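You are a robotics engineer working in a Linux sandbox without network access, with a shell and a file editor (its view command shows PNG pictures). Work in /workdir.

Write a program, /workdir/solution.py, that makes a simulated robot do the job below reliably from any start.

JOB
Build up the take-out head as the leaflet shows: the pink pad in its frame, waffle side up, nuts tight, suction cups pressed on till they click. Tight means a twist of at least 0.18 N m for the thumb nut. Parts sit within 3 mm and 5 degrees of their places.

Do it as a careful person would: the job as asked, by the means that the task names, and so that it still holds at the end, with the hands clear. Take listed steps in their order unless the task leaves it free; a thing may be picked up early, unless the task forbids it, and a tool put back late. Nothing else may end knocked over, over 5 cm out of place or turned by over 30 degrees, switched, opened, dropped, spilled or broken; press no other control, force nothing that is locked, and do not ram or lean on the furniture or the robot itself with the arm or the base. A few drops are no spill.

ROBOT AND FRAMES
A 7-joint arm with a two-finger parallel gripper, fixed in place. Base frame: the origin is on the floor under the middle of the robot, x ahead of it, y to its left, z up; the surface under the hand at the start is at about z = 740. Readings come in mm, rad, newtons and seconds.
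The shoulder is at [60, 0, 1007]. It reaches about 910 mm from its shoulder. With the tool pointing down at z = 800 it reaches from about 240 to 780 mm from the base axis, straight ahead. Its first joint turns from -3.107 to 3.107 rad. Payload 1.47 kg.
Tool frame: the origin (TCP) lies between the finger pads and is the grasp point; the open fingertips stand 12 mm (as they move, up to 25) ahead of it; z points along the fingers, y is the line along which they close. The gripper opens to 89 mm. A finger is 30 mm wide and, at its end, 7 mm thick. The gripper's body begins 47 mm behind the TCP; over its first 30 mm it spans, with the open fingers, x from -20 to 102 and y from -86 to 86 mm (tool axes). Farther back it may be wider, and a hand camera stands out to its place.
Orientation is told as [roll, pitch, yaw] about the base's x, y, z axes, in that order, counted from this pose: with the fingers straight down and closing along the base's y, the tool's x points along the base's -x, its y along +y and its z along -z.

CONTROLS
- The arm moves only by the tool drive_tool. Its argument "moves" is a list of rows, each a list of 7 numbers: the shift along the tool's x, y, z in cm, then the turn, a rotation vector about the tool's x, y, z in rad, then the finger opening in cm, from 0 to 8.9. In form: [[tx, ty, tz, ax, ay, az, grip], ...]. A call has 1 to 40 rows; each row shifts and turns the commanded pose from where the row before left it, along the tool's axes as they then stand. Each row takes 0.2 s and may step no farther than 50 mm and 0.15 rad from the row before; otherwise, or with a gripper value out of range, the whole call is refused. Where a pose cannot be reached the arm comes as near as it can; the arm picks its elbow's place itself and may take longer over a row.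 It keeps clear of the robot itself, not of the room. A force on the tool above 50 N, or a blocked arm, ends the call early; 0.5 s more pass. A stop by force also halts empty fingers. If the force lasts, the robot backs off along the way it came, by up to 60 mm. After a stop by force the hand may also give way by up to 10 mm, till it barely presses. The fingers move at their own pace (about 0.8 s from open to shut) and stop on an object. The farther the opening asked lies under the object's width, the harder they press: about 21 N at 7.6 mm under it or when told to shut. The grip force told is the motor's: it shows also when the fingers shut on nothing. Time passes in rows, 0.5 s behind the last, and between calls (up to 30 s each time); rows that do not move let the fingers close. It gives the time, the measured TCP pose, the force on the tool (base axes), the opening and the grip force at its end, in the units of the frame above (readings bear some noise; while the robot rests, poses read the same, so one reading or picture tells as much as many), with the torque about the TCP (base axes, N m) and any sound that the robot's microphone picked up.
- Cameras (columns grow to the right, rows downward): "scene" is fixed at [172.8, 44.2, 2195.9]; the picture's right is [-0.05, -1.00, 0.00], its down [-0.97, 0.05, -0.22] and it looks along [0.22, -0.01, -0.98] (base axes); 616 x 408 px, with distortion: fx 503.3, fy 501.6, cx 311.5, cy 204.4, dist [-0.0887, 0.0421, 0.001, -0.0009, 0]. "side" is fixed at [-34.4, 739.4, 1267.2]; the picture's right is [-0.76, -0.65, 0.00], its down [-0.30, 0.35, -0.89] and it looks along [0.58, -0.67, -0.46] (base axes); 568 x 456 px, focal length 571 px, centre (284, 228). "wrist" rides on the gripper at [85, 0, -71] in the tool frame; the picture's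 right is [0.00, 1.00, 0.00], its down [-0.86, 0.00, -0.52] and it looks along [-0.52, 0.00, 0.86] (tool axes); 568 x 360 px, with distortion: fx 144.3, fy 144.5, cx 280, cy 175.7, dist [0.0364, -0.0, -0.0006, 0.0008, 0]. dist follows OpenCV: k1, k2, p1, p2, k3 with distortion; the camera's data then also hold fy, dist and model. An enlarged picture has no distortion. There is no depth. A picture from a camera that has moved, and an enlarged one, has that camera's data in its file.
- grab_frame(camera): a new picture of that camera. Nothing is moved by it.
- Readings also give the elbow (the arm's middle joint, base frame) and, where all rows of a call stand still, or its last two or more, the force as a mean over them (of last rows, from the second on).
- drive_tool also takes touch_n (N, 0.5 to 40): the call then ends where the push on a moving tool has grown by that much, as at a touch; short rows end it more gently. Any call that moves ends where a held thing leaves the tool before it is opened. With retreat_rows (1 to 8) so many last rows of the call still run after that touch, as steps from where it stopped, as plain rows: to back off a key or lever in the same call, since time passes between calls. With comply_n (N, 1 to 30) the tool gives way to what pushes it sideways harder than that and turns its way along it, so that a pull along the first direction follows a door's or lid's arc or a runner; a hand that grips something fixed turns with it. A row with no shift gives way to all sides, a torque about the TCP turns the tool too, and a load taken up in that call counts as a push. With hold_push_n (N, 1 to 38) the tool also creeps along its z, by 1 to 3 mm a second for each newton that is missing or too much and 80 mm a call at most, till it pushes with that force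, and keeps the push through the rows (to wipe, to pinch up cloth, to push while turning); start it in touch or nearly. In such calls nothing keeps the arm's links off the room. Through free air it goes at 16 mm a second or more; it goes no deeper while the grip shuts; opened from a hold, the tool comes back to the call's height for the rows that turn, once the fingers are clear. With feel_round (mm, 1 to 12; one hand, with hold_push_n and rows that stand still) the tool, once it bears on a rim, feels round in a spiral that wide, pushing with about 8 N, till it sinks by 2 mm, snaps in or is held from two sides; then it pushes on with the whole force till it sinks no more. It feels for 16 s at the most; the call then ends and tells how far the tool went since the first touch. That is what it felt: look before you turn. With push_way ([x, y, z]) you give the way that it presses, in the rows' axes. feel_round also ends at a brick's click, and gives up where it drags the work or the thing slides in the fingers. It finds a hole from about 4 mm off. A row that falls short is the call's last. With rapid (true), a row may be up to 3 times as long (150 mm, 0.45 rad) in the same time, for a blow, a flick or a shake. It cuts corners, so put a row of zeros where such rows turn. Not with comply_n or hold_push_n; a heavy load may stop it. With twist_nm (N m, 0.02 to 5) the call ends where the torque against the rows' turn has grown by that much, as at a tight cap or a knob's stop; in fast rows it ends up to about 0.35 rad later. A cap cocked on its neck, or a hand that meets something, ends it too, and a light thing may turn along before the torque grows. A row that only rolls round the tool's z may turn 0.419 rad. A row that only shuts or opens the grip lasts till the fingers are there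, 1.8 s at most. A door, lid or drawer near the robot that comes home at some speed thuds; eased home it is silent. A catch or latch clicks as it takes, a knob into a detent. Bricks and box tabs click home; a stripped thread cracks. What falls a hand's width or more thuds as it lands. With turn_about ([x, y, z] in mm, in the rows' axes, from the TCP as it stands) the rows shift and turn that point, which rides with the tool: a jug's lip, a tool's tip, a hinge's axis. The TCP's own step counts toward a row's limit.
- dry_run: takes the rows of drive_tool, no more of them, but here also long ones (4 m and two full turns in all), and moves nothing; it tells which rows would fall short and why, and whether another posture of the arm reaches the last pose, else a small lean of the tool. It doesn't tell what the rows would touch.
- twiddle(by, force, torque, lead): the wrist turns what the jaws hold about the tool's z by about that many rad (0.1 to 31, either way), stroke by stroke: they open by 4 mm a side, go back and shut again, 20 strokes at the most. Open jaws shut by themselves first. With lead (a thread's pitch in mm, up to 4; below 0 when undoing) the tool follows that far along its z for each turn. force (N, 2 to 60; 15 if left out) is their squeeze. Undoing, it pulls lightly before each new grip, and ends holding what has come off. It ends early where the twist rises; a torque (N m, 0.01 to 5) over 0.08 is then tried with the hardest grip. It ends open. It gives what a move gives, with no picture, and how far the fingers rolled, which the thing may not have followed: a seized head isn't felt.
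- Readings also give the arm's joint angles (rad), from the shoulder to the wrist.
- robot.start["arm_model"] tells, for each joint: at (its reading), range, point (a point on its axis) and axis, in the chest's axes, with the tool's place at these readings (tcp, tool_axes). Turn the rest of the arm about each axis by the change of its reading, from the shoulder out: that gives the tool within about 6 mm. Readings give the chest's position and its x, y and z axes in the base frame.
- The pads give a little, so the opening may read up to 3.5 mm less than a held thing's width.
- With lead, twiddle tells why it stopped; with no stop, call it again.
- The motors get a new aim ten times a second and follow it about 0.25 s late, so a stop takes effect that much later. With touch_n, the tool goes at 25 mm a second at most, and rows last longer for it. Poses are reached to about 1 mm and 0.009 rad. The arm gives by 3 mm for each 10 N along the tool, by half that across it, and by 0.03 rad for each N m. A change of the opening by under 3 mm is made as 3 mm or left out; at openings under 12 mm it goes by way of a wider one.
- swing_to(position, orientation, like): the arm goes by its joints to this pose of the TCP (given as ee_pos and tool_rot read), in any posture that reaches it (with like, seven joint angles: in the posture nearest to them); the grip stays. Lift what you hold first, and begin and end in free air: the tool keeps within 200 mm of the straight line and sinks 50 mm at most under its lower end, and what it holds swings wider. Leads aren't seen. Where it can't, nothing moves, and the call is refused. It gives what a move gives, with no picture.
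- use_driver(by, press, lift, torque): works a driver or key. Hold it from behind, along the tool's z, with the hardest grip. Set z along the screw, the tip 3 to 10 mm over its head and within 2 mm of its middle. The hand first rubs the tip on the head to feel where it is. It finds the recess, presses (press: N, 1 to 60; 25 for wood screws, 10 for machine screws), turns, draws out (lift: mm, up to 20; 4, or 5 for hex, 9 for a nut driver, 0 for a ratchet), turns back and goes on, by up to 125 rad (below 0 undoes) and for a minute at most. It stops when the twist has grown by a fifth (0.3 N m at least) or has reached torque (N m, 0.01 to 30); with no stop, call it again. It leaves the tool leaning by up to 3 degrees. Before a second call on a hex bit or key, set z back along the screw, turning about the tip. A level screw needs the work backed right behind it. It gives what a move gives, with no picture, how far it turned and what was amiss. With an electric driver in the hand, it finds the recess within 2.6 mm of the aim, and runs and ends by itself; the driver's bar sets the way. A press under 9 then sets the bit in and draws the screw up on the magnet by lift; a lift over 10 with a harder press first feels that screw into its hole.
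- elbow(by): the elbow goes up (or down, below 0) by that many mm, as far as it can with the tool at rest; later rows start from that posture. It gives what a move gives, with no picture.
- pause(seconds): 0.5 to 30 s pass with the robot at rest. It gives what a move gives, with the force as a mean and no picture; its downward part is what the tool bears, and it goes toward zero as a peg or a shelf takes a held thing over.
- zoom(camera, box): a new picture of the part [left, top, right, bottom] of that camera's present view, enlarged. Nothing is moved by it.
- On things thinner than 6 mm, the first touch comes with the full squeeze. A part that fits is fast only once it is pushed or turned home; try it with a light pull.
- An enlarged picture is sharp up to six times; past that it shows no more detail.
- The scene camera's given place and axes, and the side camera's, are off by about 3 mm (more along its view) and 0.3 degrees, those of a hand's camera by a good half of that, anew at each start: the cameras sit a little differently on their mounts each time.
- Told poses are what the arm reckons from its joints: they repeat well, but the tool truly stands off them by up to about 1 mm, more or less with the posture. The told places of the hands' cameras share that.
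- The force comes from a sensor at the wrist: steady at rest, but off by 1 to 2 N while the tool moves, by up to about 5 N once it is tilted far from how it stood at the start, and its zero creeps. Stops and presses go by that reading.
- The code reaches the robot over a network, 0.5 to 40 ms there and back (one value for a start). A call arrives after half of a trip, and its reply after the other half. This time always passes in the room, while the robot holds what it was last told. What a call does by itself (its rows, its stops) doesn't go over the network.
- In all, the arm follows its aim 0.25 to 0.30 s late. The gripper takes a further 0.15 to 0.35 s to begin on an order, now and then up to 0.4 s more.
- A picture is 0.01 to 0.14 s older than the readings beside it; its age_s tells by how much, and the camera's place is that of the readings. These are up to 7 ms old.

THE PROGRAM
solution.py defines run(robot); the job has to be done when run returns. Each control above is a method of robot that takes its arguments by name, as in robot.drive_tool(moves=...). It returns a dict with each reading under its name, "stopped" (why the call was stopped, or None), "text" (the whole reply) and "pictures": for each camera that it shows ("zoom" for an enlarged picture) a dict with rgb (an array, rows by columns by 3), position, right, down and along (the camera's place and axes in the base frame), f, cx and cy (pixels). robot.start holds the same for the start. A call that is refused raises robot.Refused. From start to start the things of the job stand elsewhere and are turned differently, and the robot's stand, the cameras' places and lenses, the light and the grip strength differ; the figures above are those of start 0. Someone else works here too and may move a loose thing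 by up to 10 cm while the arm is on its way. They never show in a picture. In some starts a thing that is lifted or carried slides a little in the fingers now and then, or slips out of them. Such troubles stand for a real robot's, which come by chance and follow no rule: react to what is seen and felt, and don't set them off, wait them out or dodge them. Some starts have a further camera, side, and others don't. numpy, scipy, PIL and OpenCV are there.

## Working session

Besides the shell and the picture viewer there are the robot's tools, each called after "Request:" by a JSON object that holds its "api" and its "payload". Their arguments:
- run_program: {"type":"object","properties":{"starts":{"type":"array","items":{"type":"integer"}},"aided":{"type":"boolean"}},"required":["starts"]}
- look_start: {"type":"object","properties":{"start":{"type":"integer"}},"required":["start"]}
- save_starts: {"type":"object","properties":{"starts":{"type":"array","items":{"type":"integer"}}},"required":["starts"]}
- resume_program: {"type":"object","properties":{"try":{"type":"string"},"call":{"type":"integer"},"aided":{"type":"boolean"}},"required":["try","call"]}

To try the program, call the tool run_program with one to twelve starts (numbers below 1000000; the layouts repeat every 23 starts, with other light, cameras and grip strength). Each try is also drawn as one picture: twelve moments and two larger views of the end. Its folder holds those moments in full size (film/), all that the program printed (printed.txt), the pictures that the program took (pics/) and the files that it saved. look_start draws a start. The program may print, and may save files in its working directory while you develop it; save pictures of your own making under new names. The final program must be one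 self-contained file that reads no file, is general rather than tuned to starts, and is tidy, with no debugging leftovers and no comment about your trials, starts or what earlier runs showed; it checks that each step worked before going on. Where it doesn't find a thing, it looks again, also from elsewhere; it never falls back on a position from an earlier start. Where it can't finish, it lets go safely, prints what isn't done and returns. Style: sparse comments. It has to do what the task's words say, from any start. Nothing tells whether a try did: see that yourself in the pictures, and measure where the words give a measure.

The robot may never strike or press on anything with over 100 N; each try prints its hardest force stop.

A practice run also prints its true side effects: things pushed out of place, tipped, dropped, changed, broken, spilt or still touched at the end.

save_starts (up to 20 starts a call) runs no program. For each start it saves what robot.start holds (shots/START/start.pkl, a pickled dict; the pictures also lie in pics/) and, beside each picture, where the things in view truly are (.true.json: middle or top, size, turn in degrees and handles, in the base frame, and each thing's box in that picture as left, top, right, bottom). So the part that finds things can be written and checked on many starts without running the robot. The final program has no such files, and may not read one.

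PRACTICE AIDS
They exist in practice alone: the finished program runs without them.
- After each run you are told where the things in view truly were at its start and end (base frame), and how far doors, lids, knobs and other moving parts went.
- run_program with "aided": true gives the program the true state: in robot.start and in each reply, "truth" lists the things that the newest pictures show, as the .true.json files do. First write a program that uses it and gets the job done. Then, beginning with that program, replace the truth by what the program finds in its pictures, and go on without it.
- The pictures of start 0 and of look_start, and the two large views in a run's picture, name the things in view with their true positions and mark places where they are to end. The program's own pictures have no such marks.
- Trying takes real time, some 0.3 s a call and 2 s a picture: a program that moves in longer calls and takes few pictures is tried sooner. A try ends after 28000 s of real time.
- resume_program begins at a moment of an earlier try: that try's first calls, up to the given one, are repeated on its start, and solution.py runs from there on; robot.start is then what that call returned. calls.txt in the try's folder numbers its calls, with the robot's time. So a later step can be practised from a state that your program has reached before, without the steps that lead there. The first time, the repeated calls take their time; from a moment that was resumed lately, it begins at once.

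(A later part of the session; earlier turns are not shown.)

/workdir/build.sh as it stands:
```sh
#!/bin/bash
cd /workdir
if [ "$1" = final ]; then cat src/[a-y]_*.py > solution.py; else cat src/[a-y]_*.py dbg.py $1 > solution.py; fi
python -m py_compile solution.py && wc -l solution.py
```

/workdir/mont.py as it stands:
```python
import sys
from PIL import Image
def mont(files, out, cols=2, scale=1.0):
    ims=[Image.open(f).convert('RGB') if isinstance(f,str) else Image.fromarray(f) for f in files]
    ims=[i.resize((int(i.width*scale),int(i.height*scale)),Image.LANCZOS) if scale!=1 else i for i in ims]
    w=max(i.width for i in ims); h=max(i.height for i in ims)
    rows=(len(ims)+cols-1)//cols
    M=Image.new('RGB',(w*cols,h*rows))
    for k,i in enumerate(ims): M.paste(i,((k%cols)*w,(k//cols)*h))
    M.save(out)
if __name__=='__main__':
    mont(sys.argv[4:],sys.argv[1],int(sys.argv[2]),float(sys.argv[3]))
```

```bash
cd /workdir && grep -v "zoom\|^LOOSE\|UPDATE" runs/032_start1014/log.txt | cut -c1-210 | sed -n 12,95p
```

```text
  #7 dr 2  t145 632.8 548.2 884.8 | -0.0 0.52 -1.84 F 0.2 -0.9 -0.2 Mz 0.0 g 70.4 0.0 q3 0.4  
FIND_LOST
SEARCH pad frame [644.8, 592.5, 747.0]
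  #8 dr 6  t148 589.3 535.1 912.6 | 0.0 0.3 -2.35 F 0.6 -0.8 0.2 Mz 0.05 g 30.4 0.1 q3 0.13  
  #9 dr 3  t149 588.8 536.8 912.7 | 0.0 0.3 -2.35 F 0.6 -0.6 -0.6 Mz 0.04 g 30.4 0.0 q3 0.13  
IDENTIFY pad frame [727.27, 603.57, 747.1]
  #11 dr 3  t154 608.2 497.0 928.6 | 0.01 0.6 -2.4 F 0.7 -1.5 -0.8 Mz 0.12 g 30.4 0.0 q3 0.11  
  #12 dr 3  t155 608.9 496.7 928.7 | -0.01 0.6 -2.41 F 1.1 -1.7 -0.5 Mz 0.15 g 30.4 0.0 q3 0.11  
LOCATE 1 <pad frame [724.8 602.5 745.6 y1.226 l0.076]> up [-0.06, -0.05, 1.0] worth 1.84 next (<pad frame [723.1 601.1 750.4 y1.219 l0.101]> 1.84) (<pad frame [723.9 601.6 748.5 y1.224 l0.110]> 1.68) cpu 7.32
LAY pad frame [620.1 219.8 784.2 y1.570 l0.000] 28.8
CLEAR
PICK <pad frame [724.6 603.0 740.0 y1.228 l0.000]> [620.1 219.8 784.2 y1.570 l0.000]
APPROACH <pad frame [724.6 603.0 740.0 y1.228 l0.000]> . -> None
FETCH <pad frame [724.6 603.0 740.0 y1.228 l0.000]>
PICK <pad frame [724.6 603.0 740.0 y1.228 l0.000]>
APPROACH <pad frame [724.6 603.0 740.0 y1.228 l0.000]> . -> None
DRAG <pad frame [724.6 603.0 740.0 y1.228 l0.000]>
  #14 dr 3  t170 695.0 547.1 884.2 | 0.0 0.69 -2.41 F 0.8 -1.7 -0.9 Mz 0.12 g 0.0 22.4 q3 0.11  
  #15 dr 5  t171 695.1 547.9 824.5 | 0.0 0.7 -2.4 F 1.0 -1.9 -1.3 Mz 0.17 g 0.0 22.7 q3 0.11  
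EXAMINE <pad frame [724.6 603.0 740.0 y1.228 l0.000]> [724.6 603.0 740.0 y1.228 l0.000] -> ([726.7 603.8 740.1 y1.239 l0.000] 0.94)
  #17 dr 1  t176 701.0 551.5 811.1 | 0.0 0.7 -2.4 F 0.8 -1.9 -0.9 Mz 0.16 g 0.0 22.5 q3 0.11  
APPROACH <pad frame [726.7 603.8 740.1 y1.239 l0.000]> . -> (. 0 5)
  #18 dr 5 touch_n=5 t182 706.8 556.6 789.4 | 0.0 0.7 -2.41 F 1.0 -1.9 -0.6 Mz 0.17 g 0.0 22.5 q3 0.1  
  #19 dr 5 touch_n=3.5 t184 707.5 556.8 782.2 | 0.0 0.7 -2.41 F 0.8 -2.0 0.3 Mz 0.15 g 0.0 22.4 q3 0.1 TOUCH 
  #20 dr 2  t185 707.5 556.8 782.2 | 0.0 0.7 -2.41 F 0.7 -2.1 -0.1 Mz 0.16 g 0.0 22.9 q3 0.1  
  #21 dr 3  t186 707.6 556.9 782.2 | 0.0 0.7 -2.41 F 0.7 -2.2 1.5 Mz 0.17 g 0.0 22.5 q3 0.1  
  #22 dr 3  t187 707.3 556.7 782.1 | 0.0 0.7 -2.41 F 0.7 -1.8 2.9 Mz 0.17 g 0.0 21.5 q3 0.1  
  #23 dr 3  t189 707.7 556.9 782.1 | 0.0 0.71 -2.41 F 2.3 -1.8 4.0 Mz 0.17 g 0.0 21.8 q3 0.1  
LOWER 781.35 5 -> 0.75
  #24 dr 40 touch_n=14 t197 706.0 360.5 782.0 | 0.0 0.71 -2.4 F 1.1 -1.0 4.8 Mz 0.13 g 0.0 21.8 q3 0.34  
  #25 dr 11 touch_n=14 t200 707.4 305.3 782.1 | -0.0 0.71 -2.41 F 0.7 -2.8 5.5 Mz 0.18 g 0.0 22.1 q3 0.43  
  #26 dr 1  t201 706.9 306.6 782.1 | 0.0 0.71 -2.41 F 1.5 -3.3 1.7 Mz 0.18 g 0.0 23.0 q3 0.42  
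  #27 dr 2  t202 706.7 306.9 782.1 | 0.0 0.71 -2.41 F 1.7 -3.2 1.7 Mz 0.18 g 0.0 23.4 q3 0.42  
  #28 dr 3  t203 694.8 296.7 823.7 | -0.0 0.71 -2.41 F 1.1 -1.9 -0.3 Mz 0.17 g 0.0 22.8 q3 0.48  
SEARCH pad frame [726.67, 363.76, 747.06]
  #29 dr 6  t205 684.5 296.0 912.0 | -0.0 0.3 -2.12 F 0.7 -1.1 0.7 Mz 0.04 g 30.0 0.1 q3 0.61  
  #30 el 0 by=150 t206 684.4 295.9 912.5 | 0.0 0.3 -2.12 F 0.4 -1.3 -0.6 Mz 0.05 g 30.0 0.2 q3 0.44  
  #31 dr 3  t208 684.3 295.8 912.0 | 0.0 0.3 -2.12 F 0.5 -1.2 -0.4 Mz 0.04 g 30.0 0.1 q3 0.44  
IDENTIFY pad frame [726.55, 354.98, 747.03]
  #33 dr 1  t214 683.1 274.3 949.3 | -0.0 0.3 -2.05 F 0.6 -0.6 0.2 Mz 0.03 g 30.0 0.1 q3 0.47  
  #34 dr 3  t216 684.1 273.7 950.5 | -0.0 0.3 -2.05 F 0.5 -0.6 0.1 Mz 0.03 g 30.0 0.0 q3 0.47  
LOCATE 1 <pad frame [724.9 355.3 739.9 y1.237 l0.099]> up [-0.0, 0.1, 1.0] worth 1.71 next (<pad frame [724.8 355.0 741.6 y1.239 l0.108]> 1.6) (<pad frame [724.7 355.0 741.4 y1.239 l0.124]> 1.49) cpu 7.99
PICK <pad frame [725.5 355.1 740.0 y1.237 l0.000]> [620.1 219.8 784.2 y1.570 l0.000]
  #36 dr 3  t226 715.6 343.2 885.4 | -0.0 0.17 -1.91 F 0.3 -0.2 0.1 Mz 0.01 g 64.8 0.0 q3 0.39  
  #37 dr 5  t229 722.7 348.4 812.7 | 0.0 0.17 -1.9 F 0.2 -0.7 0.3 Mz 0.01 g 64.8 0.0 q3 0.37  
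EXAMINE <pad frame [725.5 355.1 740.0 y1.237 l0.000]> [725.5 355.1 740.0 y1.237 l0.000] -> ([726.1 354.6 739.9 y1.233 l0.000] 0.89)
  #39 dr 1  t230 724.4 349.0 799.6 | 0.0 0.17 -1.9 F 0.6 -1.0 0.4 Mz 0.01 g 64.8 0.1 q3 0.37  
APPROACH <pad frame [726.1 354.6 739.9 y1.233 l0.000]> . -> Way([725.2 351.8 765.8 y1.233 l0.170] 64.6 [3.0 0.0 25.9 y3.142 l0.170])
  #40 dr 7 touch_n=5 t232 724.6 351.3 766.3 | 0.0 0.17 -1.9 F 0.2 -0.6 0.4 Mz 0.01 g 64.8 0.1 q3 0.36  
  #41 dr 2  t235 725.2 351.9 765.7 | 0.0 0.17 -1.91 F -0.2 -0.8 0.6 Mz 0.02 g 56.0 28.1 q3 0.36  
IN_HAND [-1.5 0.0 25.9 y-0.000 l0.169] -> ([-0.5 -0.1 26.1 y0.000 l0.169] 0.86)
  #43 dr 3  t236 724.7 351.8 804.7 | 0.0 0.17 -1.91 F 0.4 -0.6 -0.7 Mz 0.02 g 56.0 27.7 q3 0.36  
INSERT [620.1 219.8 784.2 y1.570 l0.000] 28.8 1.6 6.0
  #44 dr 9  t239 619.5 217.4 884.8 | -0.0 0.17 -1.58 F 0.5 -0.3 -0.6 Mz 0.01 g 56.0 27.7 q3 0.57  
  #45 dr 4  t240 620.4 216.4 859.0 | 0.0 0.17 -1.57 F 0.8 -1.0 -0.5 Mz 0.02 g 56.0 27.5 q3 0.55  
IN_HAND [-1.6 -0.1 33.0 y0.000 l0.169] -> ([-0.2 -0.1 25.2 y-0.000 l0.169] 0.89)
  #47 dr 3 touch_n=5 t242 619.9 216.8 842.7 | 0.0 0.17 -1.57 F 0.3 -0.5 -0.9 Mz 0.01 g 56.0 27.6 q3 0.54  
  #48 dr 3  t243 619.8 216.8 843.4 | 0.0 0.17 -1.58 F 0.6 -0.8 -0.4 Mz 0.02 g 56.0 27.9 q3 0.54  
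  #49 dr 12 touch_n=3.5 t244 620.4 216.6 837.5 | 0.0 0.17 -1.58 F 0.0 -1.5 -0.7 Mz 0.01 g 56.0 27.4 q3 0.54 TOUCH 
  #50 dr 2  t245 620.5 216.8 837.8 | 0.0 0.17 -1.57 F 0.1 -1.1 -0.8 Mz 0.0 g 56.0 27.4 q3 0.54  
  #51 dr 3  t246 620.7 216.6 837.5 | 0.0 0.17 -1.57 F 0.1 -1.4 1.7 Mz 0.01 g 56.0 27.7 q3 0.54  
  #52 dr 3  t247 620.5 216.5 837.3 | 0.01 0.17 -1.57 F 0.2 -2.2 3.6 Mz 0.02 g 56.0 28.0 q3 0.54  
  #53 dr 3  t249 620.6 216.4 837.2 | 0.0 0.17 -1.57 F -2.5 -2.5 7.0 Mz 0.07 g 56.0 27.4 q3 0.54  
LOWER 810.0 6.0 -> 27.2
  #54 dr 11  t251 620.4 216.1 835.2 | -0.0 0.17 -1.57 F 0.7 -1.9 -0.1 Mz 0.0 g 56.0 28.0 q3 0.54  
RUB [620.1 216.9 810.0 y1.570 l0.169] -> True
  #55 dr 10 touch_n=3.5 t253 620.7 216.5 831.6 | -0.01 0.17 -1.57 F -0.2 -3.3 -0.5 Mz 0.0 g 56.0 27.4 q3 0.54 TOUCH 
  #56 dr 2  t254 620.7 216.5 831.6 | -0.01 0.17 -1.57 F -0.1 -3.4 -0.4 Mz 0.0 g 56.0 27.4 q3 0.54  
  #57 dr 3  t255 620.0 216.1 830.7 | -0.0 0.17 -1.57 F 0.9 -2.3 -0.3 Mz 0.0 g 56.0 27.4 q3 0.54  
  #58 dr 3  t256 619.9 216.2 828.1 | -0.01 0.17 -1.57 F 0.6 -1.2 -0.5 Mz 0.0 g 56.0 27.5 q3 0.53  
  #59 dr 8 touch_n=3.5 t258 619.9 216.4 820.1 | -0.0 0.17 -1.57 F 0.4 -1.0 0.8 Mz 0.0 g 56.0 27.1 q3 0.53 TOUCH 
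  #60 dr 2  t259 619.9 216.4 820.1 | -0.01 0.17 -1.57 F 0.5 -0.9 0.7 Mz 0.01 g 56.0 27.9 q3 0.53  
  #61 dr 3  t260 620.0 216.4 820.0 | -0.0 0.17 -1.57 F 0.6 -0.6 2.7 Mz -0.02 g 56.0 27.6 q3 0.53  
  #62 dr 3  t261 620.1 216.4 820.0 | -0.0 0.17 -1.57 F -1.3 -1.3 6.2 Mz -0.01 g 56.0 27.6 q3 0.53  
LOWER 810.0 6.0 -> 10.0
  #63 dr 11  t264 620.3 216.4 820.0 | 0.01 0.17 -1.57 F 0.6 -0.9 4.3 Mz 0.03 g 56.0 27.0 q3 0.53  
  #64 dr 11  t267 620.4 216.3 817.1 | 0.0 0.17 -1.57 F 0.9 -1.9 -0.8 Mz 0.02 g 56.0 27.5 q3 0.52  
RUB [620.1 216.9 810.0 y1.570 l0.169] -> True
  #65 dr 4 touch_n=3.5 t268 619.7 216.1 814.7 | 0.0 0.17 -1.57 F 0.3 -1.6 -0.3 Mz 0.0 g 56.0 27.8 q3 0.52 TOUCH 
  #66 dr 2  t269 620.2 216.1 814.3 | 0.0 0.17 -1.57 F 0.0 -3.2 -0.8 Mz 0.01 g 56.0 27.4 q3 0.52  
  #67 dr 3  t270 620.2 216.2 812.4 | 0.0 0.17 -1.57 F 0.7 -2.4 -0.2 Mz 0.0 g 56.0 27.0 q3 0.52  
  #68 dr 2 touch_n=3.5 t271 619.8 216.3 809.7 | 0.0 0.17 -1.57 F 0.7 -1.4 0.2 Mz -0.02 g 56.0 27.3 q3 0.52 TOUCH 
  #69 dr 2  t272 619.8 216.3 809.7 | 0.0 0.17 -1.57 F 0.6 -0.9 0.0 Mz 0.0 g 56.0 28.2 q3 0.52  
  #70 dr 3  t274 619.8 216.3 809.6 | 0.0 0.17 -1.57 F 0.2 -1.0 2.4 Mz 0.02 g 56.0 27.1 q3 0.52  
```

```bash
cd /workdir && export OMP_NUM_THREADS=1 && ./build.sh final && python t21.py | grep -v "unused local"; rm -rf tmp/src_033; cp -r src tmp/src_033; cp solution.py tmp/solution_033.py; sed -n 1,32p solution.py; grep -n "#" solution.py | grep -v "# -----" | cut -c1-170; grep -n "open(\|pickle\|truth\|dlog" solution.py; sed -n '/def handles/,/def parking/p' solution.py; python -c "print([(s,s%23) for s in range(2013,2025)])"
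```

```text
1806 solution.py
unused globals ['run']
unused methods/attrs set()
unknown attrs {'CELL', '_replace', 'press', 'tools', 'parked'}
"""Builds up the take-out head: plate, pad, frame, two nuts, two arms, two nuts, four cups.

Lengths are in mm and angles in rad. Poses are 4 x 4 matrices in the robot's base frame.
"""
import collections
import functools
import itertools
import math

import cv2
import numpy as np
from scipy import ndimage
from scipy.spatial.transform import Rotation

PI = math.pi
UP = np.array([0.0, 0.0, 1.0])
DOWN = np.diag([-1.0, 1.0, -1.0])


class Trouble(Exception):
    """A step did not work out."""


# ---------------------------------------------------------------- geometry

def rot(vector):
    return cv2.Rodrigues(np.asarray(vector, float))[0]


def rotvec(matrix):
    return Rotation.from_matrix(matrix).as_rotvec()

192:DECK, GROOVE = 32.2, 28.3            # heights of the head's plate and of its grooves over the table
193:INNER, OUTER, FITTING = 53.0, 108.0, 48.2   # the studs and an arm's fittings, from the middle
195:POCKET = 8.4                         # height of the pocket's floor in the backing plate
196:SHOULDER, NIPPLE = 30.0, 38.0        # where a cup sits on an arm's fitting, and the fitting's tip
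198:TIGHT = 0.19                         # N m
296:EDGEWISE = Shape().outline(122, 14, 14)      # an arm or the frame on its side, seen from above
690:    # in the flattened grid a shift is one offset, so all shifts of a point are one slice
939:SPARE = 9.0        # the fingers open this much wider than a part
940:HOVER = 48.0       # the hand stands this far back to look
944:# A way to take a part: tool poses that serve alike, the fingers' opening, and the tool's pose
945:# when it puts the part down on the origin.
948:# A way to drag a part, with the force by which the fingertips press on it.
1035:        self.shunned = []       # tool poses at which a grasp has failed
1175:                # leaning sideways leaves the part well placed for its next quarter turn
1185:TRAVEL = 885.0     # the height at which the TCP moves about
1186:EMPTY = 7.0        # fingers that shut this far hold nothing
1194:        self.thing = self.way = None                    # what is held, and how
1195:        self.planned = self.held = self.seen = None     # its pose in the tool's axes
1250:    # looking
1370:    # taking
1402:        # the fingers square the part and bring it to their middle
1454:    # putting
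1534:        self.clicks = 0     # how many clicks had been heard before the present cup
    def handles(self, thing):
        """The ways to drag a part: by a fitting of an arm, in a slab's recess, or else by pressing on its top."""
        kind, tilts = None if thing.fallen() else thing.kind, [tilt for tilt in TILTS if tilt >= 0]
        yaws = self.arm.bearing(thing.middle()) + PI + np.arange(-8, 9) * 0.3
        spots = [[point for point, _, _ in thing.kind.pinches[-2:]]]
        if kind is ARM:
            for tilt in tilts:
                tips = [apply(thing.at, (x, 0, 17 + 11 * math.tan(min(tilt, 0.7)))) for x in (-FITTING, FITTING)]
                turns = [tool_turn(yaw, tilt) for yaw in yaws]
                yield Handle([pose(tip - turn[:, 2] * fingertip(14), turn) for turn in turns for tip in tips], 24, 0)
            return
        if kind in (PLATE, FRAME):
            floor, press = (POCKET, 2) if kind is PLATE else (2, 0)
            for tilt in tilts:
                tips = [apply(thing.at, (x, 0, floor)) for x in ((0, -12, 12) if tilt > 0.6 else (0,))]
                lead = max(0, 15 - 19 * tilt) * (tilt > 0)
                yield Handle([poke(tip + lead * heading(yaw), yaw, tilt) for yaw in yaws for tip in tips], 0, press)
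        if kind in (PLATE, FRAME, PAD):
            spots.append([(i * (kind.length / 2 - 6), j * (kind.width / 2 - 8), 5) for i in (-1, 1) for j in (-1, 0, 1)])
        for points, tilt in itertools.product(spots, tilts):
            rays = [apply(thing.at, point) + np.outer(np.arange(130), UP) for point in points]
            tops = [ray[distances(ray, thing.solids()) < 0.5][-1] for ray in rays]
            yield Handle([poke(top, yaw, tilt) for yaw in yaws for top in tops], 0, 5)

    def parking(self, thing, way, near):
[(2013, 12), (2014, 13), (2015, 14), (2016, 15), (2017, 16), (2018, 17), (2019, 18), (2020, 19), (2021, 20), (2022, 21), (2023, 22), (2024, 0)]
```

Request:
{"api": "run_program", "payload": {"starts": [2013,2014,2015,2016,2017,2018,2019,2020,2021,2022,2023,2024]}}

```text
start 2013: the program ran to its end; ended at 952 s after 623 calls; force stops 0; side effects: none; picture: runs/033_start2013/film.png
truly, at the start (base frame, mm): backing plate middle [403.0, 285.0, 746.0], turned 38.0 degrees; pink waffle pad middle [604.0, 410.0, 753.0], turned -50.0 degrees; pad frame middle [745.0, 225.0, 747.0], turned -91.0 degrees; cup arm middle [802.0, -185.0, 759.0], turned 34.0 degrees; cup arm middle [558.0, -24.0, 759.0], turned 141.0 degrees; thumb nut middle [724.0, -121.0, 749.0], turned 8.0 degrees; suction cup middle [537.0, 275.0, 751.0], turned -49.0 degrees; thumb nut middle [586.0, -160.0, 749.0], turned 166.0 degrees; suction cup middle [467.0, 174.0, 751.0], turned 76.0 degrees; thumb nut middle [650.0, -155.0, 749.0], turned 11.0 degrees; suction cup middle [500.0, 111.0, 751.0], turned 114.0 degrees; thumb nut middle [748.0, 102.0, 749.0], turned 91.0 degrees; suction cup middle [730.0, 0.0, 751.0], turned 19.0 degrees
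truly, at the end (base frame, mm): backing plate middle [620.0, 170.0, 778.0], turned 90.0 degrees; pink waffle pad middle [620.0, 170.0, 793.0], turned -90.0 degrees; pad frame middle [621.0, 170.0, 791.0], turned -90.0 degrees; cup arm middle [620.0, 278.0, 787.0], turned 90.0 degrees; cup arm middle [620.0, 62.0, 787.0], turned 90.0 degrees; thumb nut middle [620.0, 223.0, 807.0], turned -21.0 degrees; suction cup middle [668.0, 278.0, 809.0], turned -80.0 degrees; thumb nut middle [620.0, 278.0, 791.0], turned 179.0 degrees; suction cup middle [572.0, 278.0, 809.0], turned 61.0 degrees; thumb nut middle [620.0, 62.0, 791.0], turned 14.0 degrees; suction cup middle [572.0, 62.0, 809.0], turned 84.0 degrees; thumb nut middle [620.0, 117.0, 807.0], turned 79.0 degrees; suction cup middle [668.0, 62.0, 809.0], turned 18.0 degrees
The take-out head is built.

start 2014: the program ran to its end; ended at 1118 s after 667 calls; force stops 0; side effects: none; picture: runs/033_start2014/film.png
truly, at the start (base frame, mm): backing plate middle [390.0, 295.0, 746.0], turned -90.0 degrees; pink waffle pad middle [743.0, 265.0, 753.0], turned -27.0 degrees; pad frame middle [709.0, 401.0, 747.0], turned -61.0 degrees; cup arm middle [692.0, -33.0, 759.0], turned 83.0 degrees; cup arm middle [549.0, 18.0, 759.0], turned -78.0 degrees; thumb nut middle [536.0, -72.0, 749.0], turned -168.0 degrees; suction cup middle [750.0, -102.0, 751.0], turned -177.0 degrees; thumb nut middle [623.0, -283.0, 749.0], turned 14.0 degrees; suction cup middle [567.0, -126.0, 751.0], turned -63.0 degrees; thumb nut middle [478.0, -161.0, 749.0], turned 150.0 degrees; suction cup middle [458.0, 178.0, 751.0], turned 60.0 degrees; thumb nut middle [741.0, 118.0, 749.0], turned 31.0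 degrees; suction cup middle [642.0, -119.0, 751.0], turned -124.0 degrees
truly, at the end (base frame, mm): backing plate middle [621.0, 220.0, 778.0], turned -90.0 degrees; pink waffle pad middle [621.0, 220.0, 793.0], turned -90.0 degrees; pad frame middle [620.0, 220.0, 791.0], turned -90.0 degrees; cup arm middle [621.0, 328.0, 787.0], turned 90.0 degrees; cup arm middle [621.0, 112.0, 787.0], turned -90.0 degrees; thumb nut middle [620.0, 273.0, 807.0], turned 161.0 degrees; suction cup middle [669.0, 113.0, 809.0], turned -163.0 degrees; thumb nut middle [620.0, 328.0, 791.0], turned 51.0 degrees; suction cup middle [573.0, 328.0, 809.0], turned -17.0 degrees; thumb nut middle [620.0, 112.0, 791.0], turned 152.0 degrees; suction cup middle [573.0, 112.0, 809.0], turned 15.0 degrees; thumb nut middle [620.0, 167.0, 807.0], turned 25.0 degrees; suction cup middle [669.0, 328.0, 809.0], turned -94.0 degrees
Trouble: the backing plate wasn't where it had been.
The take-out head is built.

start 2015: the program ran to its end; ended at 1167 s after 727 calls; force stops 0; side effects: none; picture: runs/033_start2015/film.png
truly, at the start (base frame, mm): backing plate middle [574.0, 433.0, 746.0], turned 0.0 degrees; pink waffle pad middle [603.0, 558.0, 753.0], turned 94.0 degrees; pad frame middle [752.0, 470.0, 747.0], turned 71.0 degrees; cup arm middle [481.0, 249.0, 759.0], turned 4.0 degrees; cup arm middle [692.0, 98.0, 759.0], turned 179.0 degrees; thumb nut middle [571.0, 99.0, 749.0], turned 154.0 degrees; suction cup middle [694.0, -234.0, 751.0], turned -163.0 degrees; thumb nut middle [785.0, -152.0, 749.0], turned 50.0 degrees; suction cup middle [448.0, 15.0, 751.0], turned 94.0 degrees; thumb nut middle [435.0, -104.0, 749.0], turned -128.0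 degrees; suction cup middle [764.0, 100.0, 751.0], turned 85.0 degrees; thumb nut middle [532.0, 147.0, 749.0], turned 90.0 degrees; suction cup middle [332.0, 212.0, 751.0], turned -126.0 degrees
truly, at the end (base frame, mm): backing plate middle [620.0, 270.0, 778.0], turned 90.0 degrees; pink waffle pad middle [621.0, 270.0, 793.0], turned 90.0 degrees; pad frame middle [621.0, 269.0, 791.0], turned 90.0 degrees; cup arm middle [621.0, 162.0, 787.0], turned -90.0 degrees; cup arm middle [621.0, 378.0, 787.0], turned 90.0 degrees; thumb nut middle [620.0, 323.0, 807.0], turned 97.0 degrees; suction cup middle [669.0, 377.0, 809.0], turned -44.0 degrees; thumb nut middle [620.0, 378.0, 791.0], turned 80.0 degrees; suction cup middle [573.0, 162.0, 809.0], turned 94.0 degrees; thumb nut middle [620.0, 162.0, 791.0], turned -118.0 degrees; suction cup middle [669.0, 162.0, 809.0], turned 84.0 degrees; thumb nut middle [620.0, 217.0, 807.0], turned 70.0 degrees; suction cup middle [573.0, 378.0, 809.0], turned -141.0 degrees
Trouble: the thumb nut wasn't where it had been.
The take-out head is built.

start 2016: the program ran to its end; ended at 1138 s after 707 calls; force stops 0; side effects: none; picture: runs/033_start2016/film.png
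truly, at the start (base frame, mm): backing plate middle [495.0, 506.0, 746.0], turned 56.0 degrees; pink waffle pad middle [514.0, 378.0, 753.0], turned -6.0 degrees; pad frame middle [677.0, 430.0, 747.0], turned 130.0 degrees; cup arm middle [707.0, 246.0, 759.0], turned -173.0 degrees; cup arm middle [418.0, 102.0, 759.0], turned 14.0 degrees; thumb nut middle [746.0, -81.0, 749.0], turned 150.0 degrees; suction cup middle [459.0, 227.0, 751.0], turned -55.0 degrees; thumb nut middle [844.0, -134.0, 749.0], turned 170.0 degrees; suction cup middle [496.0, 90.0, 751.0], turned 136.0 degrees; thumb nut middle [645.0, -287.0, 749.0], turned -28.0 degrees; suction cup middle [671.0, 104.0, 751.0], turned -37.0 degrees; thumb nut middle [549.0, -258.0, 749.0], turned -62.0 degrees; suction cup middle [689.0, -93.0, 751.0], turned 154.0 degrees
truly, at the end (base frame, mm): backing plate middle [620.0, 220.0, 778.0], turned 90.0 degrees; pink waffle pad middle [620.0, 220.0, 793.0], turned -90.0 degrees; pad frame middle [620.0, 220.0, 791.0], turned 89.0 degrees; cup arm middle [621.0, 328.0, 787.0], turned 90.0 degrees; cup arm middle [620.0, 112.0, 787.0], turned -90.0 degrees; thumb nut middle [620.0, 167.0, 807.0], turned 156.0 degrees; suction cup middle [573.0, 328.0, 809.0], turned -55.0 degrees; thumb nut middle [620.0, 273.0, 807.0], turned -145.0 degrees; suction cup middle [572.0, 112.0, 809.0], turned 137.0 degrees; thumb nut middle [620.0, 328.0, 791.0], turned 7.0 degrees; suction cup middle [668.0, 111.0, 809.0], turned -30.0 degrees; thumb nut middle [620.0, 112.0, 791.0], turned -43.0 degrees; suction cup middle [669.0, 327.0, 809.0], turned -177.0 degrees
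The take-out head is built.

start 2017: the program ran to its end; ended at 1572 s after 935 calls; force stops 0; side effects: none; picture: runs/033_start2017/film.png
truly, at the start (base frame, mm): backing plate middle [540.0, 345.0, 746.0], turned 105.0 degrees; pink waffle pad middle [673.0, 383.0, 753.0], turned -18.0 degrees; pad frame middle [541.0, 492.0, 747.0], turned -142.0 degrees; cup arm middle [651.0, 31.0, 759.0], turned -17.0 degrees; cup arm middle [631.0, -178.0, 759.0], turned 89.0 degrees; thumb nut middle [533.0, -4.0, 749.0], turned 134.0 degrees; suction cup middle [527.0, 215.0, 751.0], turned 144.0 degrees; thumb nut middle [512.0, 126.0, 749.0], turned -23.0 degrees; suction cup middle [460.0, 5.0, 751.0], turned 172.0 degrees; thumb nut middle [772.0, 133.0, 749.0], turned -101.0 degrees; suction cup middle [584.0, -294.0, 751.0], turned -180.0 degrees; thumb nut middle [852.0, -161.0, 749.0], turned -17.0 degrees; suction cup middle [484.0, 71.0, 751.0], turned 11.0 degrees
truly, at the end (base frame, mm): backing plate middle [620.0, 220.0, 778.0], turned 90.0 degrees; pink waffle pad middle [620.0, 220.0, 793.0], turned -90.0 degrees; pad frame middle [620.0, 220.0, 791.0], turned -90.0 degrees; cup arm middle [621.0, 328.0, 787.0], turned 90.0 degrees; cup arm middle [621.0, 112.0, 787.0], turned 90.0 degrees; thumb nut middle [620.0, 112.0, 791.0], turned 125.0 degrees; suction cup middle [573.0, 328.0, 809.0], turned 122.0 degrees; thumb nut middle [620.0, 167.0, 807.0], turned -46.0 degrees; suction cup middle [669.0, 112.0, 809.0], turned 172.0 degrees; thumb nut middle [620.0, 273.0, 807.0], turned -152.0 degrees; suction cup middle [669.0, 327.0, 809.0], turned -126.0 degrees; thumb nut middle [620.0, 328.0, 791.0], turned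 -48.0 degrees; suction cup middle [573.0, 112.0, 809.0], turned -13.0 degrees
Trouble: the thumb nut slipped out of the fingers.
Trouble: the thumb nut wasn't where it had been.
Trouble: the thumb nut slipped out of the fingers.
Trouble: the suction cup doesn't sit in its place.
Trouble: the suction cup slipped out of the fingers.
Trouble: the suction cup wasn't where it had been.
Trouble: the suction cup slipped out of the fingers.
Trouble: the suction cup wasn't where it had been.
Trouble: the suction cup wasn't where it had been.
The take-out head is built.

start 2018: the program ran to its end; ended at 1191 s after 743 calls; force stops 0; side effects: none; picture: runs/033_start2018/film.png
truly, at the start (base frame, mm): backing plate middle [540.0, 446.0, 746.0], turned -4.0 degrees; pink waffle pad middle [677.0, 505.0, 753.0], turned -18.0 degrees; pad frame middle [776.0, 447.0, 747.0], turned 107.0 degrees; cup arm middle [558.0, -225.0, 759.0], turned 27.0 degrees; cup arm middle [418.0, 238.0, 759.0], turned -115.0 degrees; thumb nut middle [810.0, -50.0, 749.0], turned 107.0 degrees; suction cup middle [485.0, 63.0, 751.0], turned -125.0 degrees; thumb nut middle [490.0, -7.0, 749.0], turned -173.0 degrees; suction cup middle [759.0, -81.0, 751.0], turned -166.0 degrees; thumb nut middle [617.0, -20.0, 749.0], turned 85.0 degrees; suction cup middle [687.0, 63.0, 751.0], turned -12.0 degrees; thumb nut middle [548.0, 181.0, 749.0], turned 170.0 degrees; suction cup middle [538.0, -130.0, 751.0], turned 55.0 degrees
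truly, at the end (base frame, mm): backing plate middle [670.0, 270.0, 778.0], turned -90.0 degrees; pink waffle pad middle [670.0, 270.0, 793.0], turned -90.0 degrees; pad frame middle [670.0, 270.0, 791.0], turned 90.0 degrees; cup arm middle [670.0, 378.0, 787.0], turned 90.0 degrees; cup arm middle [671.0, 162.0, 787.0], turned 90.0 degrees; thumb nut middle [670.0, 378.0, 791.0], turned 111.0 degrees; suction cup middle [718.0, 378.0, 809.0], turned 175.0 degrees; thumb nut middle [670.0, 162.0, 791.0], turned 172.0 degrees; suction cup middle [719.0, 162.0, 809.0], turned -136.0 degrees; thumb nut middle [670.0, 323.0, 807.0], turned 85.0 degrees; suction cup middle [623.0, 162.0, 809.0], turned -28.0 degrees; thumb nut middle [670.0, 217.0, 807.0], turned 138.0 degrees; suction cup middle [622.0, 378.0, 809.0], turned 101.0 degrees
Trouble: the thumb nut wasn't caught by the fingers.
The take-out head is built.

start 2019: the program ran to its end; ended at 1458 s after 907 calls; force stops 0; side effects: none; picture: runs/033_start2019/film.png
truly, at the start (base frame, mm): backing plate middle [447.0, 395.0, 746.0], turned -126.0 degrees; pink waffle pad middle [528.0, 172.0, 753.0], turned 51.0 degrees; pad frame middle [736.0, 428.0, 747.0], turned -19.0 degrees; cup arm middle [558.0, -266.0, 759.0], turned -150.0 degrees; cup arm middle [490.0, 74.0, 759.0], turned 113.0 degrees; thumb nut middle [690.0, -148.0, 749.0], turned 154.0 degrees; suction cup middle [776.0, 180.0, 751.0], turned 128.0 degrees; thumb nut middle [795.0, -225.0, 749.0], turned -49.0 degrees; suction cup middle [731.0, -27.0, 751.0], turned 132.0 degrees; thumb nut middle [666.0, -275.0, 749.0], turned 166.0 degrees; suction cup middle [585.0, -76.0, 751.0], turned 169.0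 degrees; thumb nut middle [698.0, -83.0, 749.0], turned 161.0 degrees; suction cup middle [743.0, -137.0, 751.0], turned 151.0 degrees
truly, at the end (base frame, mm): backing plate middle [671.0, 70.0, 778.0], turned -90.0 degrees; pink waffle pad middle [671.0, 70.0, 793.0], turned 90.0 degrees; pad frame middle [671.0, 70.0, 791.0], turned -90.0 degrees; cup arm middle [671.0, 178.0, 787.0], turned -90.0 degrees; cup arm middle [670.0, -38.0, 787.0], turned 90.0 degrees; thumb nut middle [670.0, 123.0, 807.0], turned 126.0 degrees; suction cup middle [719.0, 178.0, 809.0], turned 129.0 degrees; thumb nut middle [670.0, -38.0, 791.0], turned -59.0 degrees; suction cup middle [623.0, 178.0, 809.0], turned -68.0 degrees; thumb nut middle [670.0, 178.0, 791.0], turned -179.0 degrees; suction cup middle [622.0, -38.0, 809.0], turned 166.0 degrees; thumb nut middle [670.0, 17.0, 807.0], turned 137.0 degrees; suction cup middle [718.0, -38.0, 809.0], turned 165.0 degrees
Trouble: the suction cup slipped out of the fingers.
Trouble: the suction cup wasn't where it had been.
Trouble: the suction cup slipped out of the fingers.
Trouble: the suction cup slipped out of the fingers.
Trouble: the suction cup wasn't where it had been.
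The take-out head is built.

start 2020: the program ran to its end; ended at 1164 s after 743 calls; force stops 0; side effects: none; picture: runs/033_start2020/film.png
truly, at the start (base frame, mm): backing plate middle [404.0, 476.0, 746.0], turned -33.0 degrees; pink waffle pad middle [727.0, 395.0, 753.0], turned 114.0 degrees; pad frame middle [634.0, 552.0, 747.0], turned 40.0 degrees; cup arm middle [608.0, -14.0, 759.0], turned 46.0 degrees; cup arm middle [456.0, 322.0, 759.0], turned -23.0 degrees; thumb nut middle [450.0, -87.0, 749.0], turned 83.0 degrees; suction cup middle [524.0, 344.0, 751.0], turned -78.0 degrees; thumb nut middle [688.0, 87.0, 749.0], turned 169.0 degrees; suction cup middle [538.0, 77.0, 751.0], turned 59.0 degrees; thumb nut middle [719.0, -29.0, 749.0], turned 61.0 degrees; suction cup middle [410.0, 11.0, 751.0], turned -84.0 degrees; thumb nut middle [640.0, -104.0, 749.0], turned -63.0 degrees; suction cup middle [747.0, 104.0, 751.0], turned 94.0 degrees
truly, at the end (base frame, mm): backing plate middle [620.0, 270.0, 778.0], turned -90.0 degrees; pink waffle pad middle [620.0, 271.0, 793.0], turned 90.0 degrees; pad frame middle [621.0, 270.0, 791.0], turned 90.0 degrees; cup arm middle [621.0, 162.0, 787.0], turned -90.0 degrees; cup arm middle [620.0, 378.0, 787.0], turned -90.0 degrees; thumb nut middle [620.0, 378.0, 791.0], turned 104.0 degrees; suction cup middle [572.0, 377.0, 809.0], turned -77.0 degrees; thumb nut middle [620.0, 217.0, 807.0], turned 167.0 degrees; suction cup middle [573.0, 162.0, 809.0], turned 44.0 degrees; thumb nut middle [620.0, 323.0, 807.0], turned 60.0 degrees; suction cup middle [668.0, 378.0, 809.0], turned 36.0 degrees; thumb nut middle [620.0, 162.0, 791.0], turned -58.0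 degrees; suction cup middle [669.0, 162.0, 809.0], turned 95.0 degrees
Trouble: the thumb nut slipped out of the fingers.
The take-out head is built.

start 2021: the program ran to its end; ended at 954 s after 597 calls; force stops 0; side effects: none; picture: runs/033_start2021/film.png
truly, at the start (base frame, mm): backing plate middle [470.0, 361.0, 746.0], turned 157.0 degrees; pink waffle pad middle [714.0, 325.0, 753.0], turned 146.0 degrees; pad frame middle [501.0, 535.0, 747.0], turned -67.0 degrees; cup arm middle [805.0, -113.0, 759.0], turned -104.0 degrees; cup arm middle [467.0, 82.0, 759.0], turned -164.0 degrees; thumb nut middle [623.0, -208.0, 749.0], turned -27.0 degrees; suction cup middle [634.0, 381.0, 751.0], turned 74.0 degrees; thumb nut middle [746.0, 1.0, 749.0], turned -4.0 degrees; suction cup middle [804.0, -1.0, 751.0], turned -180.0 degrees; thumb nut middle [526.0, 148.0, 749.0], turned -32.0 degrees; suction cup middle [589.0, -102.0, 751.0], turned 142.0 degrees; thumb nut middle [717.0, 62.0, 749.0], turned 78.0 degrees; suction cup middle [655.0, -38.0, 751.0], turned -75.0 degrees
truly, at the end (base frame, mm): backing plate middle [620.0, 220.0, 778.0], turned 90.0 degrees; pink waffle pad middle [620.0, 220.0, 793.0], turned 90.0 degrees; pad frame middle [620.0, 220.0, 791.0], turned -90.0 degrees; cup arm middle [621.0, 328.0, 787.0], turned -90.0 degrees; cup arm middle [620.0, 112.0, 787.0], turned 90.0 degrees; thumb nut middle [620.0, 328.0, 791.0], turned -11.0 degrees; suction cup middle [669.0, 328.0, 809.0], turned 74.0 degrees; thumb nut middle [620.0, 112.0, 791.0], turned -17.0 degrees; suction cup middle [668.0, 112.0, 809.0], turned -164.0 degrees; thumb nut middle [620.0, 167.0, 807.0], turned -61.0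 degrees; suction cup middle [573.0, 329.0, 809.0], turned -173.0 degrees; thumb nut middle [620.0, 273.0, 807.0], turned 37.0 degrees; suction cup middle [572.0, 112.0, 809.0], turned -75.0 degrees
The take-out head is built.

start 2022: the program ran to its end; ended at 1110 s after 690 calls; force stops 0; side effects: none; picture: runs/033_start2022/film.png
truly, at the start (base frame, mm): backing plate middle [716.0, 200.0, 746.0], turned 104.0 degrees; pink waffle pad middle [492.0, 300.0, 753.0], turned -60.0 degrees; pad frame middle [700.0, 371.0, 747.0], turned 153.0 degrees; cup arm middle [481.0, -53.0, 759.0], turned -134.0 degrees; cup arm middle [614.0, -244.0, 759.0], turned 35.0 degrees; thumb nut middle [649.0, -156.0, 749.0], turned -7.0 degrees; suction cup middle [512.0, 121.0, 751.0], turned -48.0 degrees; thumb nut middle [796.0, -203.0, 749.0], turned -99.0 degrees; suction cup middle [614.0, -105.0, 751.0], turned -93.0 degrees; thumb nut middle [671.0, -16.0, 749.0], turned 3.0 degrees; suction cup middle [450.0, 136.0, 751.0], turned 21.0 degrees; thumb nut middle [345.0, -190.0, 749.0], turned -173.0 degrees; suction cup middle [740.0, -262.0, 751.0], turned 163.0 degrees
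truly, at the end (base frame, mm): backing plate middle [620.0, 120.0, 778.0], turned 90.0 degrees; pink waffle pad middle [620.0, 120.0, 793.0], turned -90.0 degrees; pad frame middle [621.0, 120.0, 791.0], turned -90.0 degrees; cup arm middle [620.0, 12.0, 787.0], turned -90.0 degrees; cup arm middle [621.0, 228.0, 787.0], turned 90.0 degrees; thumb nut middle [620.0, 173.0, 807.0], turned -36.0 degrees; suction cup middle [572.0, 12.0, 809.0], turned -78.0 degrees; thumb nut middle [620.0, 12.0, 791.0], turned -113.0 degrees; suction cup middle [668.0, 12.0, 809.0], turned -78.0 degrees; thumb nut middle [620.0, 67.0, 807.0], turned -97.0 degrees; suction cup middle [669.0, 228.0, 809.0], turned 21.0 degrees; thumb nut middle [620.0, 228.0, 791.0], turned -167.0 degrees; suction cup middle [573.0, 228.0, 809.0], turned -152.0 degrees
Trouble: the backing plate slipped out of the fingers.
Trouble: the backing plate wasn't where it had been.
Trouble: the thumb nut slipped out of the fingers.
The take-out head is built.

start 2023: the program ran to its end; ended at 1096 s after 679 calls; force stops 0; side effects: none; picture: runs/033_start2023/film.png
truly, at the start (base frame, mm): backing plate middle [463.0, 396.0, 746.0], turned -62.0 degrees; pink waffle pad middle [734.0, 245.0, 753.0], turned -126.0 degrees; pad frame middle [696.0, 415.0, 747.0], turned 164.0 degrees; cup arm middle [396.0, -222.0, 759.0], turned -162.0 degrees; cup arm middle [675.0, -43.0, 759.0], turned -18.0 degrees; thumb nut middle [576.0, -309.0, 749.0], turned 3.0 degrees; suction cup middle [525.0, -174.0, 751.0], turned -36.0 degrees; thumb nut middle [868.0, -138.0, 749.0], turned -8.0 degrees; suction cup middle [451.0, -67.0, 751.0], turned -109.0 degrees; thumb nut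 middle [713.0, -195.0, 749.0], turned 39.0 degrees; suction cup middle [506.0, 130.0, 751.0], turned 7.0 degrees; thumb nut middle [501.0, -60.0, 749.0], turned 18.0 degrees; suction cup middle [641.0, -202.0, 751.0], turned -42.0 degrees
truly, at the end (base frame, mm): backing plate middle [620.0, 120.0, 778.0], turned -90.0 degrees; pink waffle pad middle [620.0, 120.0, 793.0], turned -90.0 degrees; pad frame middle [620.0, 119.0, 791.0], turned 90.0 degrees; cup arm middle [621.0, 228.0, 787.0], turned -90.0 degrees; cup arm middle [620.0, 12.0, 787.0], turned -90.0 degrees; thumb nut middle [620.0, 228.0, 791.0], turned 20.0 degrees; suction cup middle [573.0, 229.0, 809.0], turned 9.0 degrees; thumb nut middle [620.0, 12.0, 791.0], turned -17.0 degrees; suction cup middle [669.0, 228.0, 809.0], turned -83.0 degrees; thumb nut middle [620.0, 173.0, 807.0], turned 18.0 degrees; suction cup middle [572.0, 12.0, 809.0], turned -8.0 degrees; thumb nut middle [620.0, 67.0, 807.0], turned -3.0 degrees; suction cup middle [668.0, 12.0, 809.0], turned -41.0 degrees
Trouble: the thumb nut wasn't where it had been.
Trouble: the suction cup wasn't caught by the fingers.
The take-out head is built.

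start 2024: the program ran to its end; ended at 1102 s after 680 calls; force stops 0; side effects: none; picture: runs/033_start2024/film.png
truly, at the start (base frame, mm): backing plate middle [369.0, 247.0, 746.0], turned 30.0 degrees; pink waffle pad middle [527.0, 234.0, 753.0], turned -27.0 degrees; pad frame middle [651.0, 389.0, 747.0], turned 108.0 degrees; cup arm middle [459.0, 24.0, 759.0], turned 163.0 degrees; cup arm middle [843.0, -218.0, 759.0], turned 175.0 degrees; thumb nut middle [552.0, -314.0, 749.0], turned 105.0 degrees; suction cup middle [732.0, 96.0, 751.0], turned 1.0 degrees; thumb nut middle [493.0, -106.0, 749.0], turned -20.0 degrees; suction cup middle [642.0, -158.0, 751.0], turned -175.0 degrees; thumb nut middle [510.0, -208.0, 749.0], turned 112.0 degrees; suction cup middle [320.0, -74.0, 751.0], turned -172.0 degrees; thumb nut middle [571.0, -401.0, 749.0], turned 73.0 degrees; suction cup middle [749.0, -274.0, 751.0], turned 73.0 degrees
truly, at the end (base frame, mm): backing plate middle [620.0, 20.0, 778.0], turned -90.0 degrees; pink waffle pad middle [620.0, 20.0, 793.0], turned -90.0 degrees; pad frame middle [620.0, 20.0, 791.0], turned 90.0 degrees; cup arm middle [621.0, -88.0, 787.0], turned 90.0 degrees; cup arm middle [620.0, 128.0, 787.0], turned 90.0 degrees; thumb nut middle [620.0, -88.0, 791.0], turned 112.0 degrees; suction cup middle [669.0, -88.0, 809.0], turned -12.0 degrees; thumb nut middle [620.0, -33.0, 807.0], turned -27.0 degrees; suction cup middle [573.0, -88.0, 809.0], turned -175.0 degrees; thumb nut middle [620.0, 73.0, 807.0], turned 104.0 degrees; suction cup middle [572.0, 128.0, 809.0], turned -171.0 degrees; thumb nut middle [620.0, 128.0, 791.0], turned 94.0 degrees; suction cup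 middle [668.0, 128.0, 809.0], turned 133.0 degrees
The take-out head is built.
```

```bash
cd /workdir && export OMP_NUM_THREADS=1; cat t28.py; python t28.py 033 2013 2014 2015 2016 2017 2018 2019 2020 2021 2022 2023 2024; cmp solution.py runs/033_start2013/solution.py && echo same; ls runs/033_start2017/film; grep -c "snap" runs/033_start20*/calls.txt
```

```text
import sys, glob, numpy as np, cv2
from PIL import Image
from mont import mont
run = sys.argv[1]
ims = []
for s in sys.argv[2:]:
    files = sorted(glob.glob(f'runs/{run}_start{s}/pics/*_zoom.png'), key=lambda f: int(f.split('/')[-1].split('_')[0]))
    best, pick = 0, files[-1]
    for f in files[len(files) * 2 // 5:]:
        im = np.array(Image.open(f).convert('RGB')).astype(np.float32)
        hsv = cv2.cvtColor(im / 255, cv2.COLOR_RGB2HSV)
        n = (((hsv[..., 0] - 320) % 360 < 38) & (hsv[..., 1] > .38) & (hsv[..., 2] > .12)).sum()
        g = ((np.abs(hsv[..., 0] - 40) < 14) & (hsv[..., 1] > .7) & (hsv[..., 2] > .12)).sum()
        if n * (g > 800) > best: best, pick = n, f
    im = np.array(Image.open(pick).convert('RGB').resize((300, 190)))
    cv2.putText(im, s, (5, 22), 0, 0.7, (255, 255, 0), 2)
    ims.append(im)
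mont(ims, 'tmp/a.png', 4)
same
00_0s.png
01_58s.png
02_99s.png
03_161s.png
04_253s.png
05_402s.png
06_552s.png
07_758s.png
08_934s.png
09_1150s.png
10_1343s.png
11_1572s.png
runs/033_start2013/calls.txt:0
runs/033_start2014/calls.txt:0
runs/033_start2015/calls.txt:0
runs/033_start2016/calls.txt:0
runs/033_start2017/calls.txt:0
runs/033_start2018/calls.txt:0
runs/033_start2019/calls.txt:0
runs/033_start2020/calls.txt:0
runs/033_start2021/calls.txt:0
runs/033_start2022/calls.txt:0
runs/033_start2023/calls.txt:0
runs/033_start2024/calls.txt:0
```

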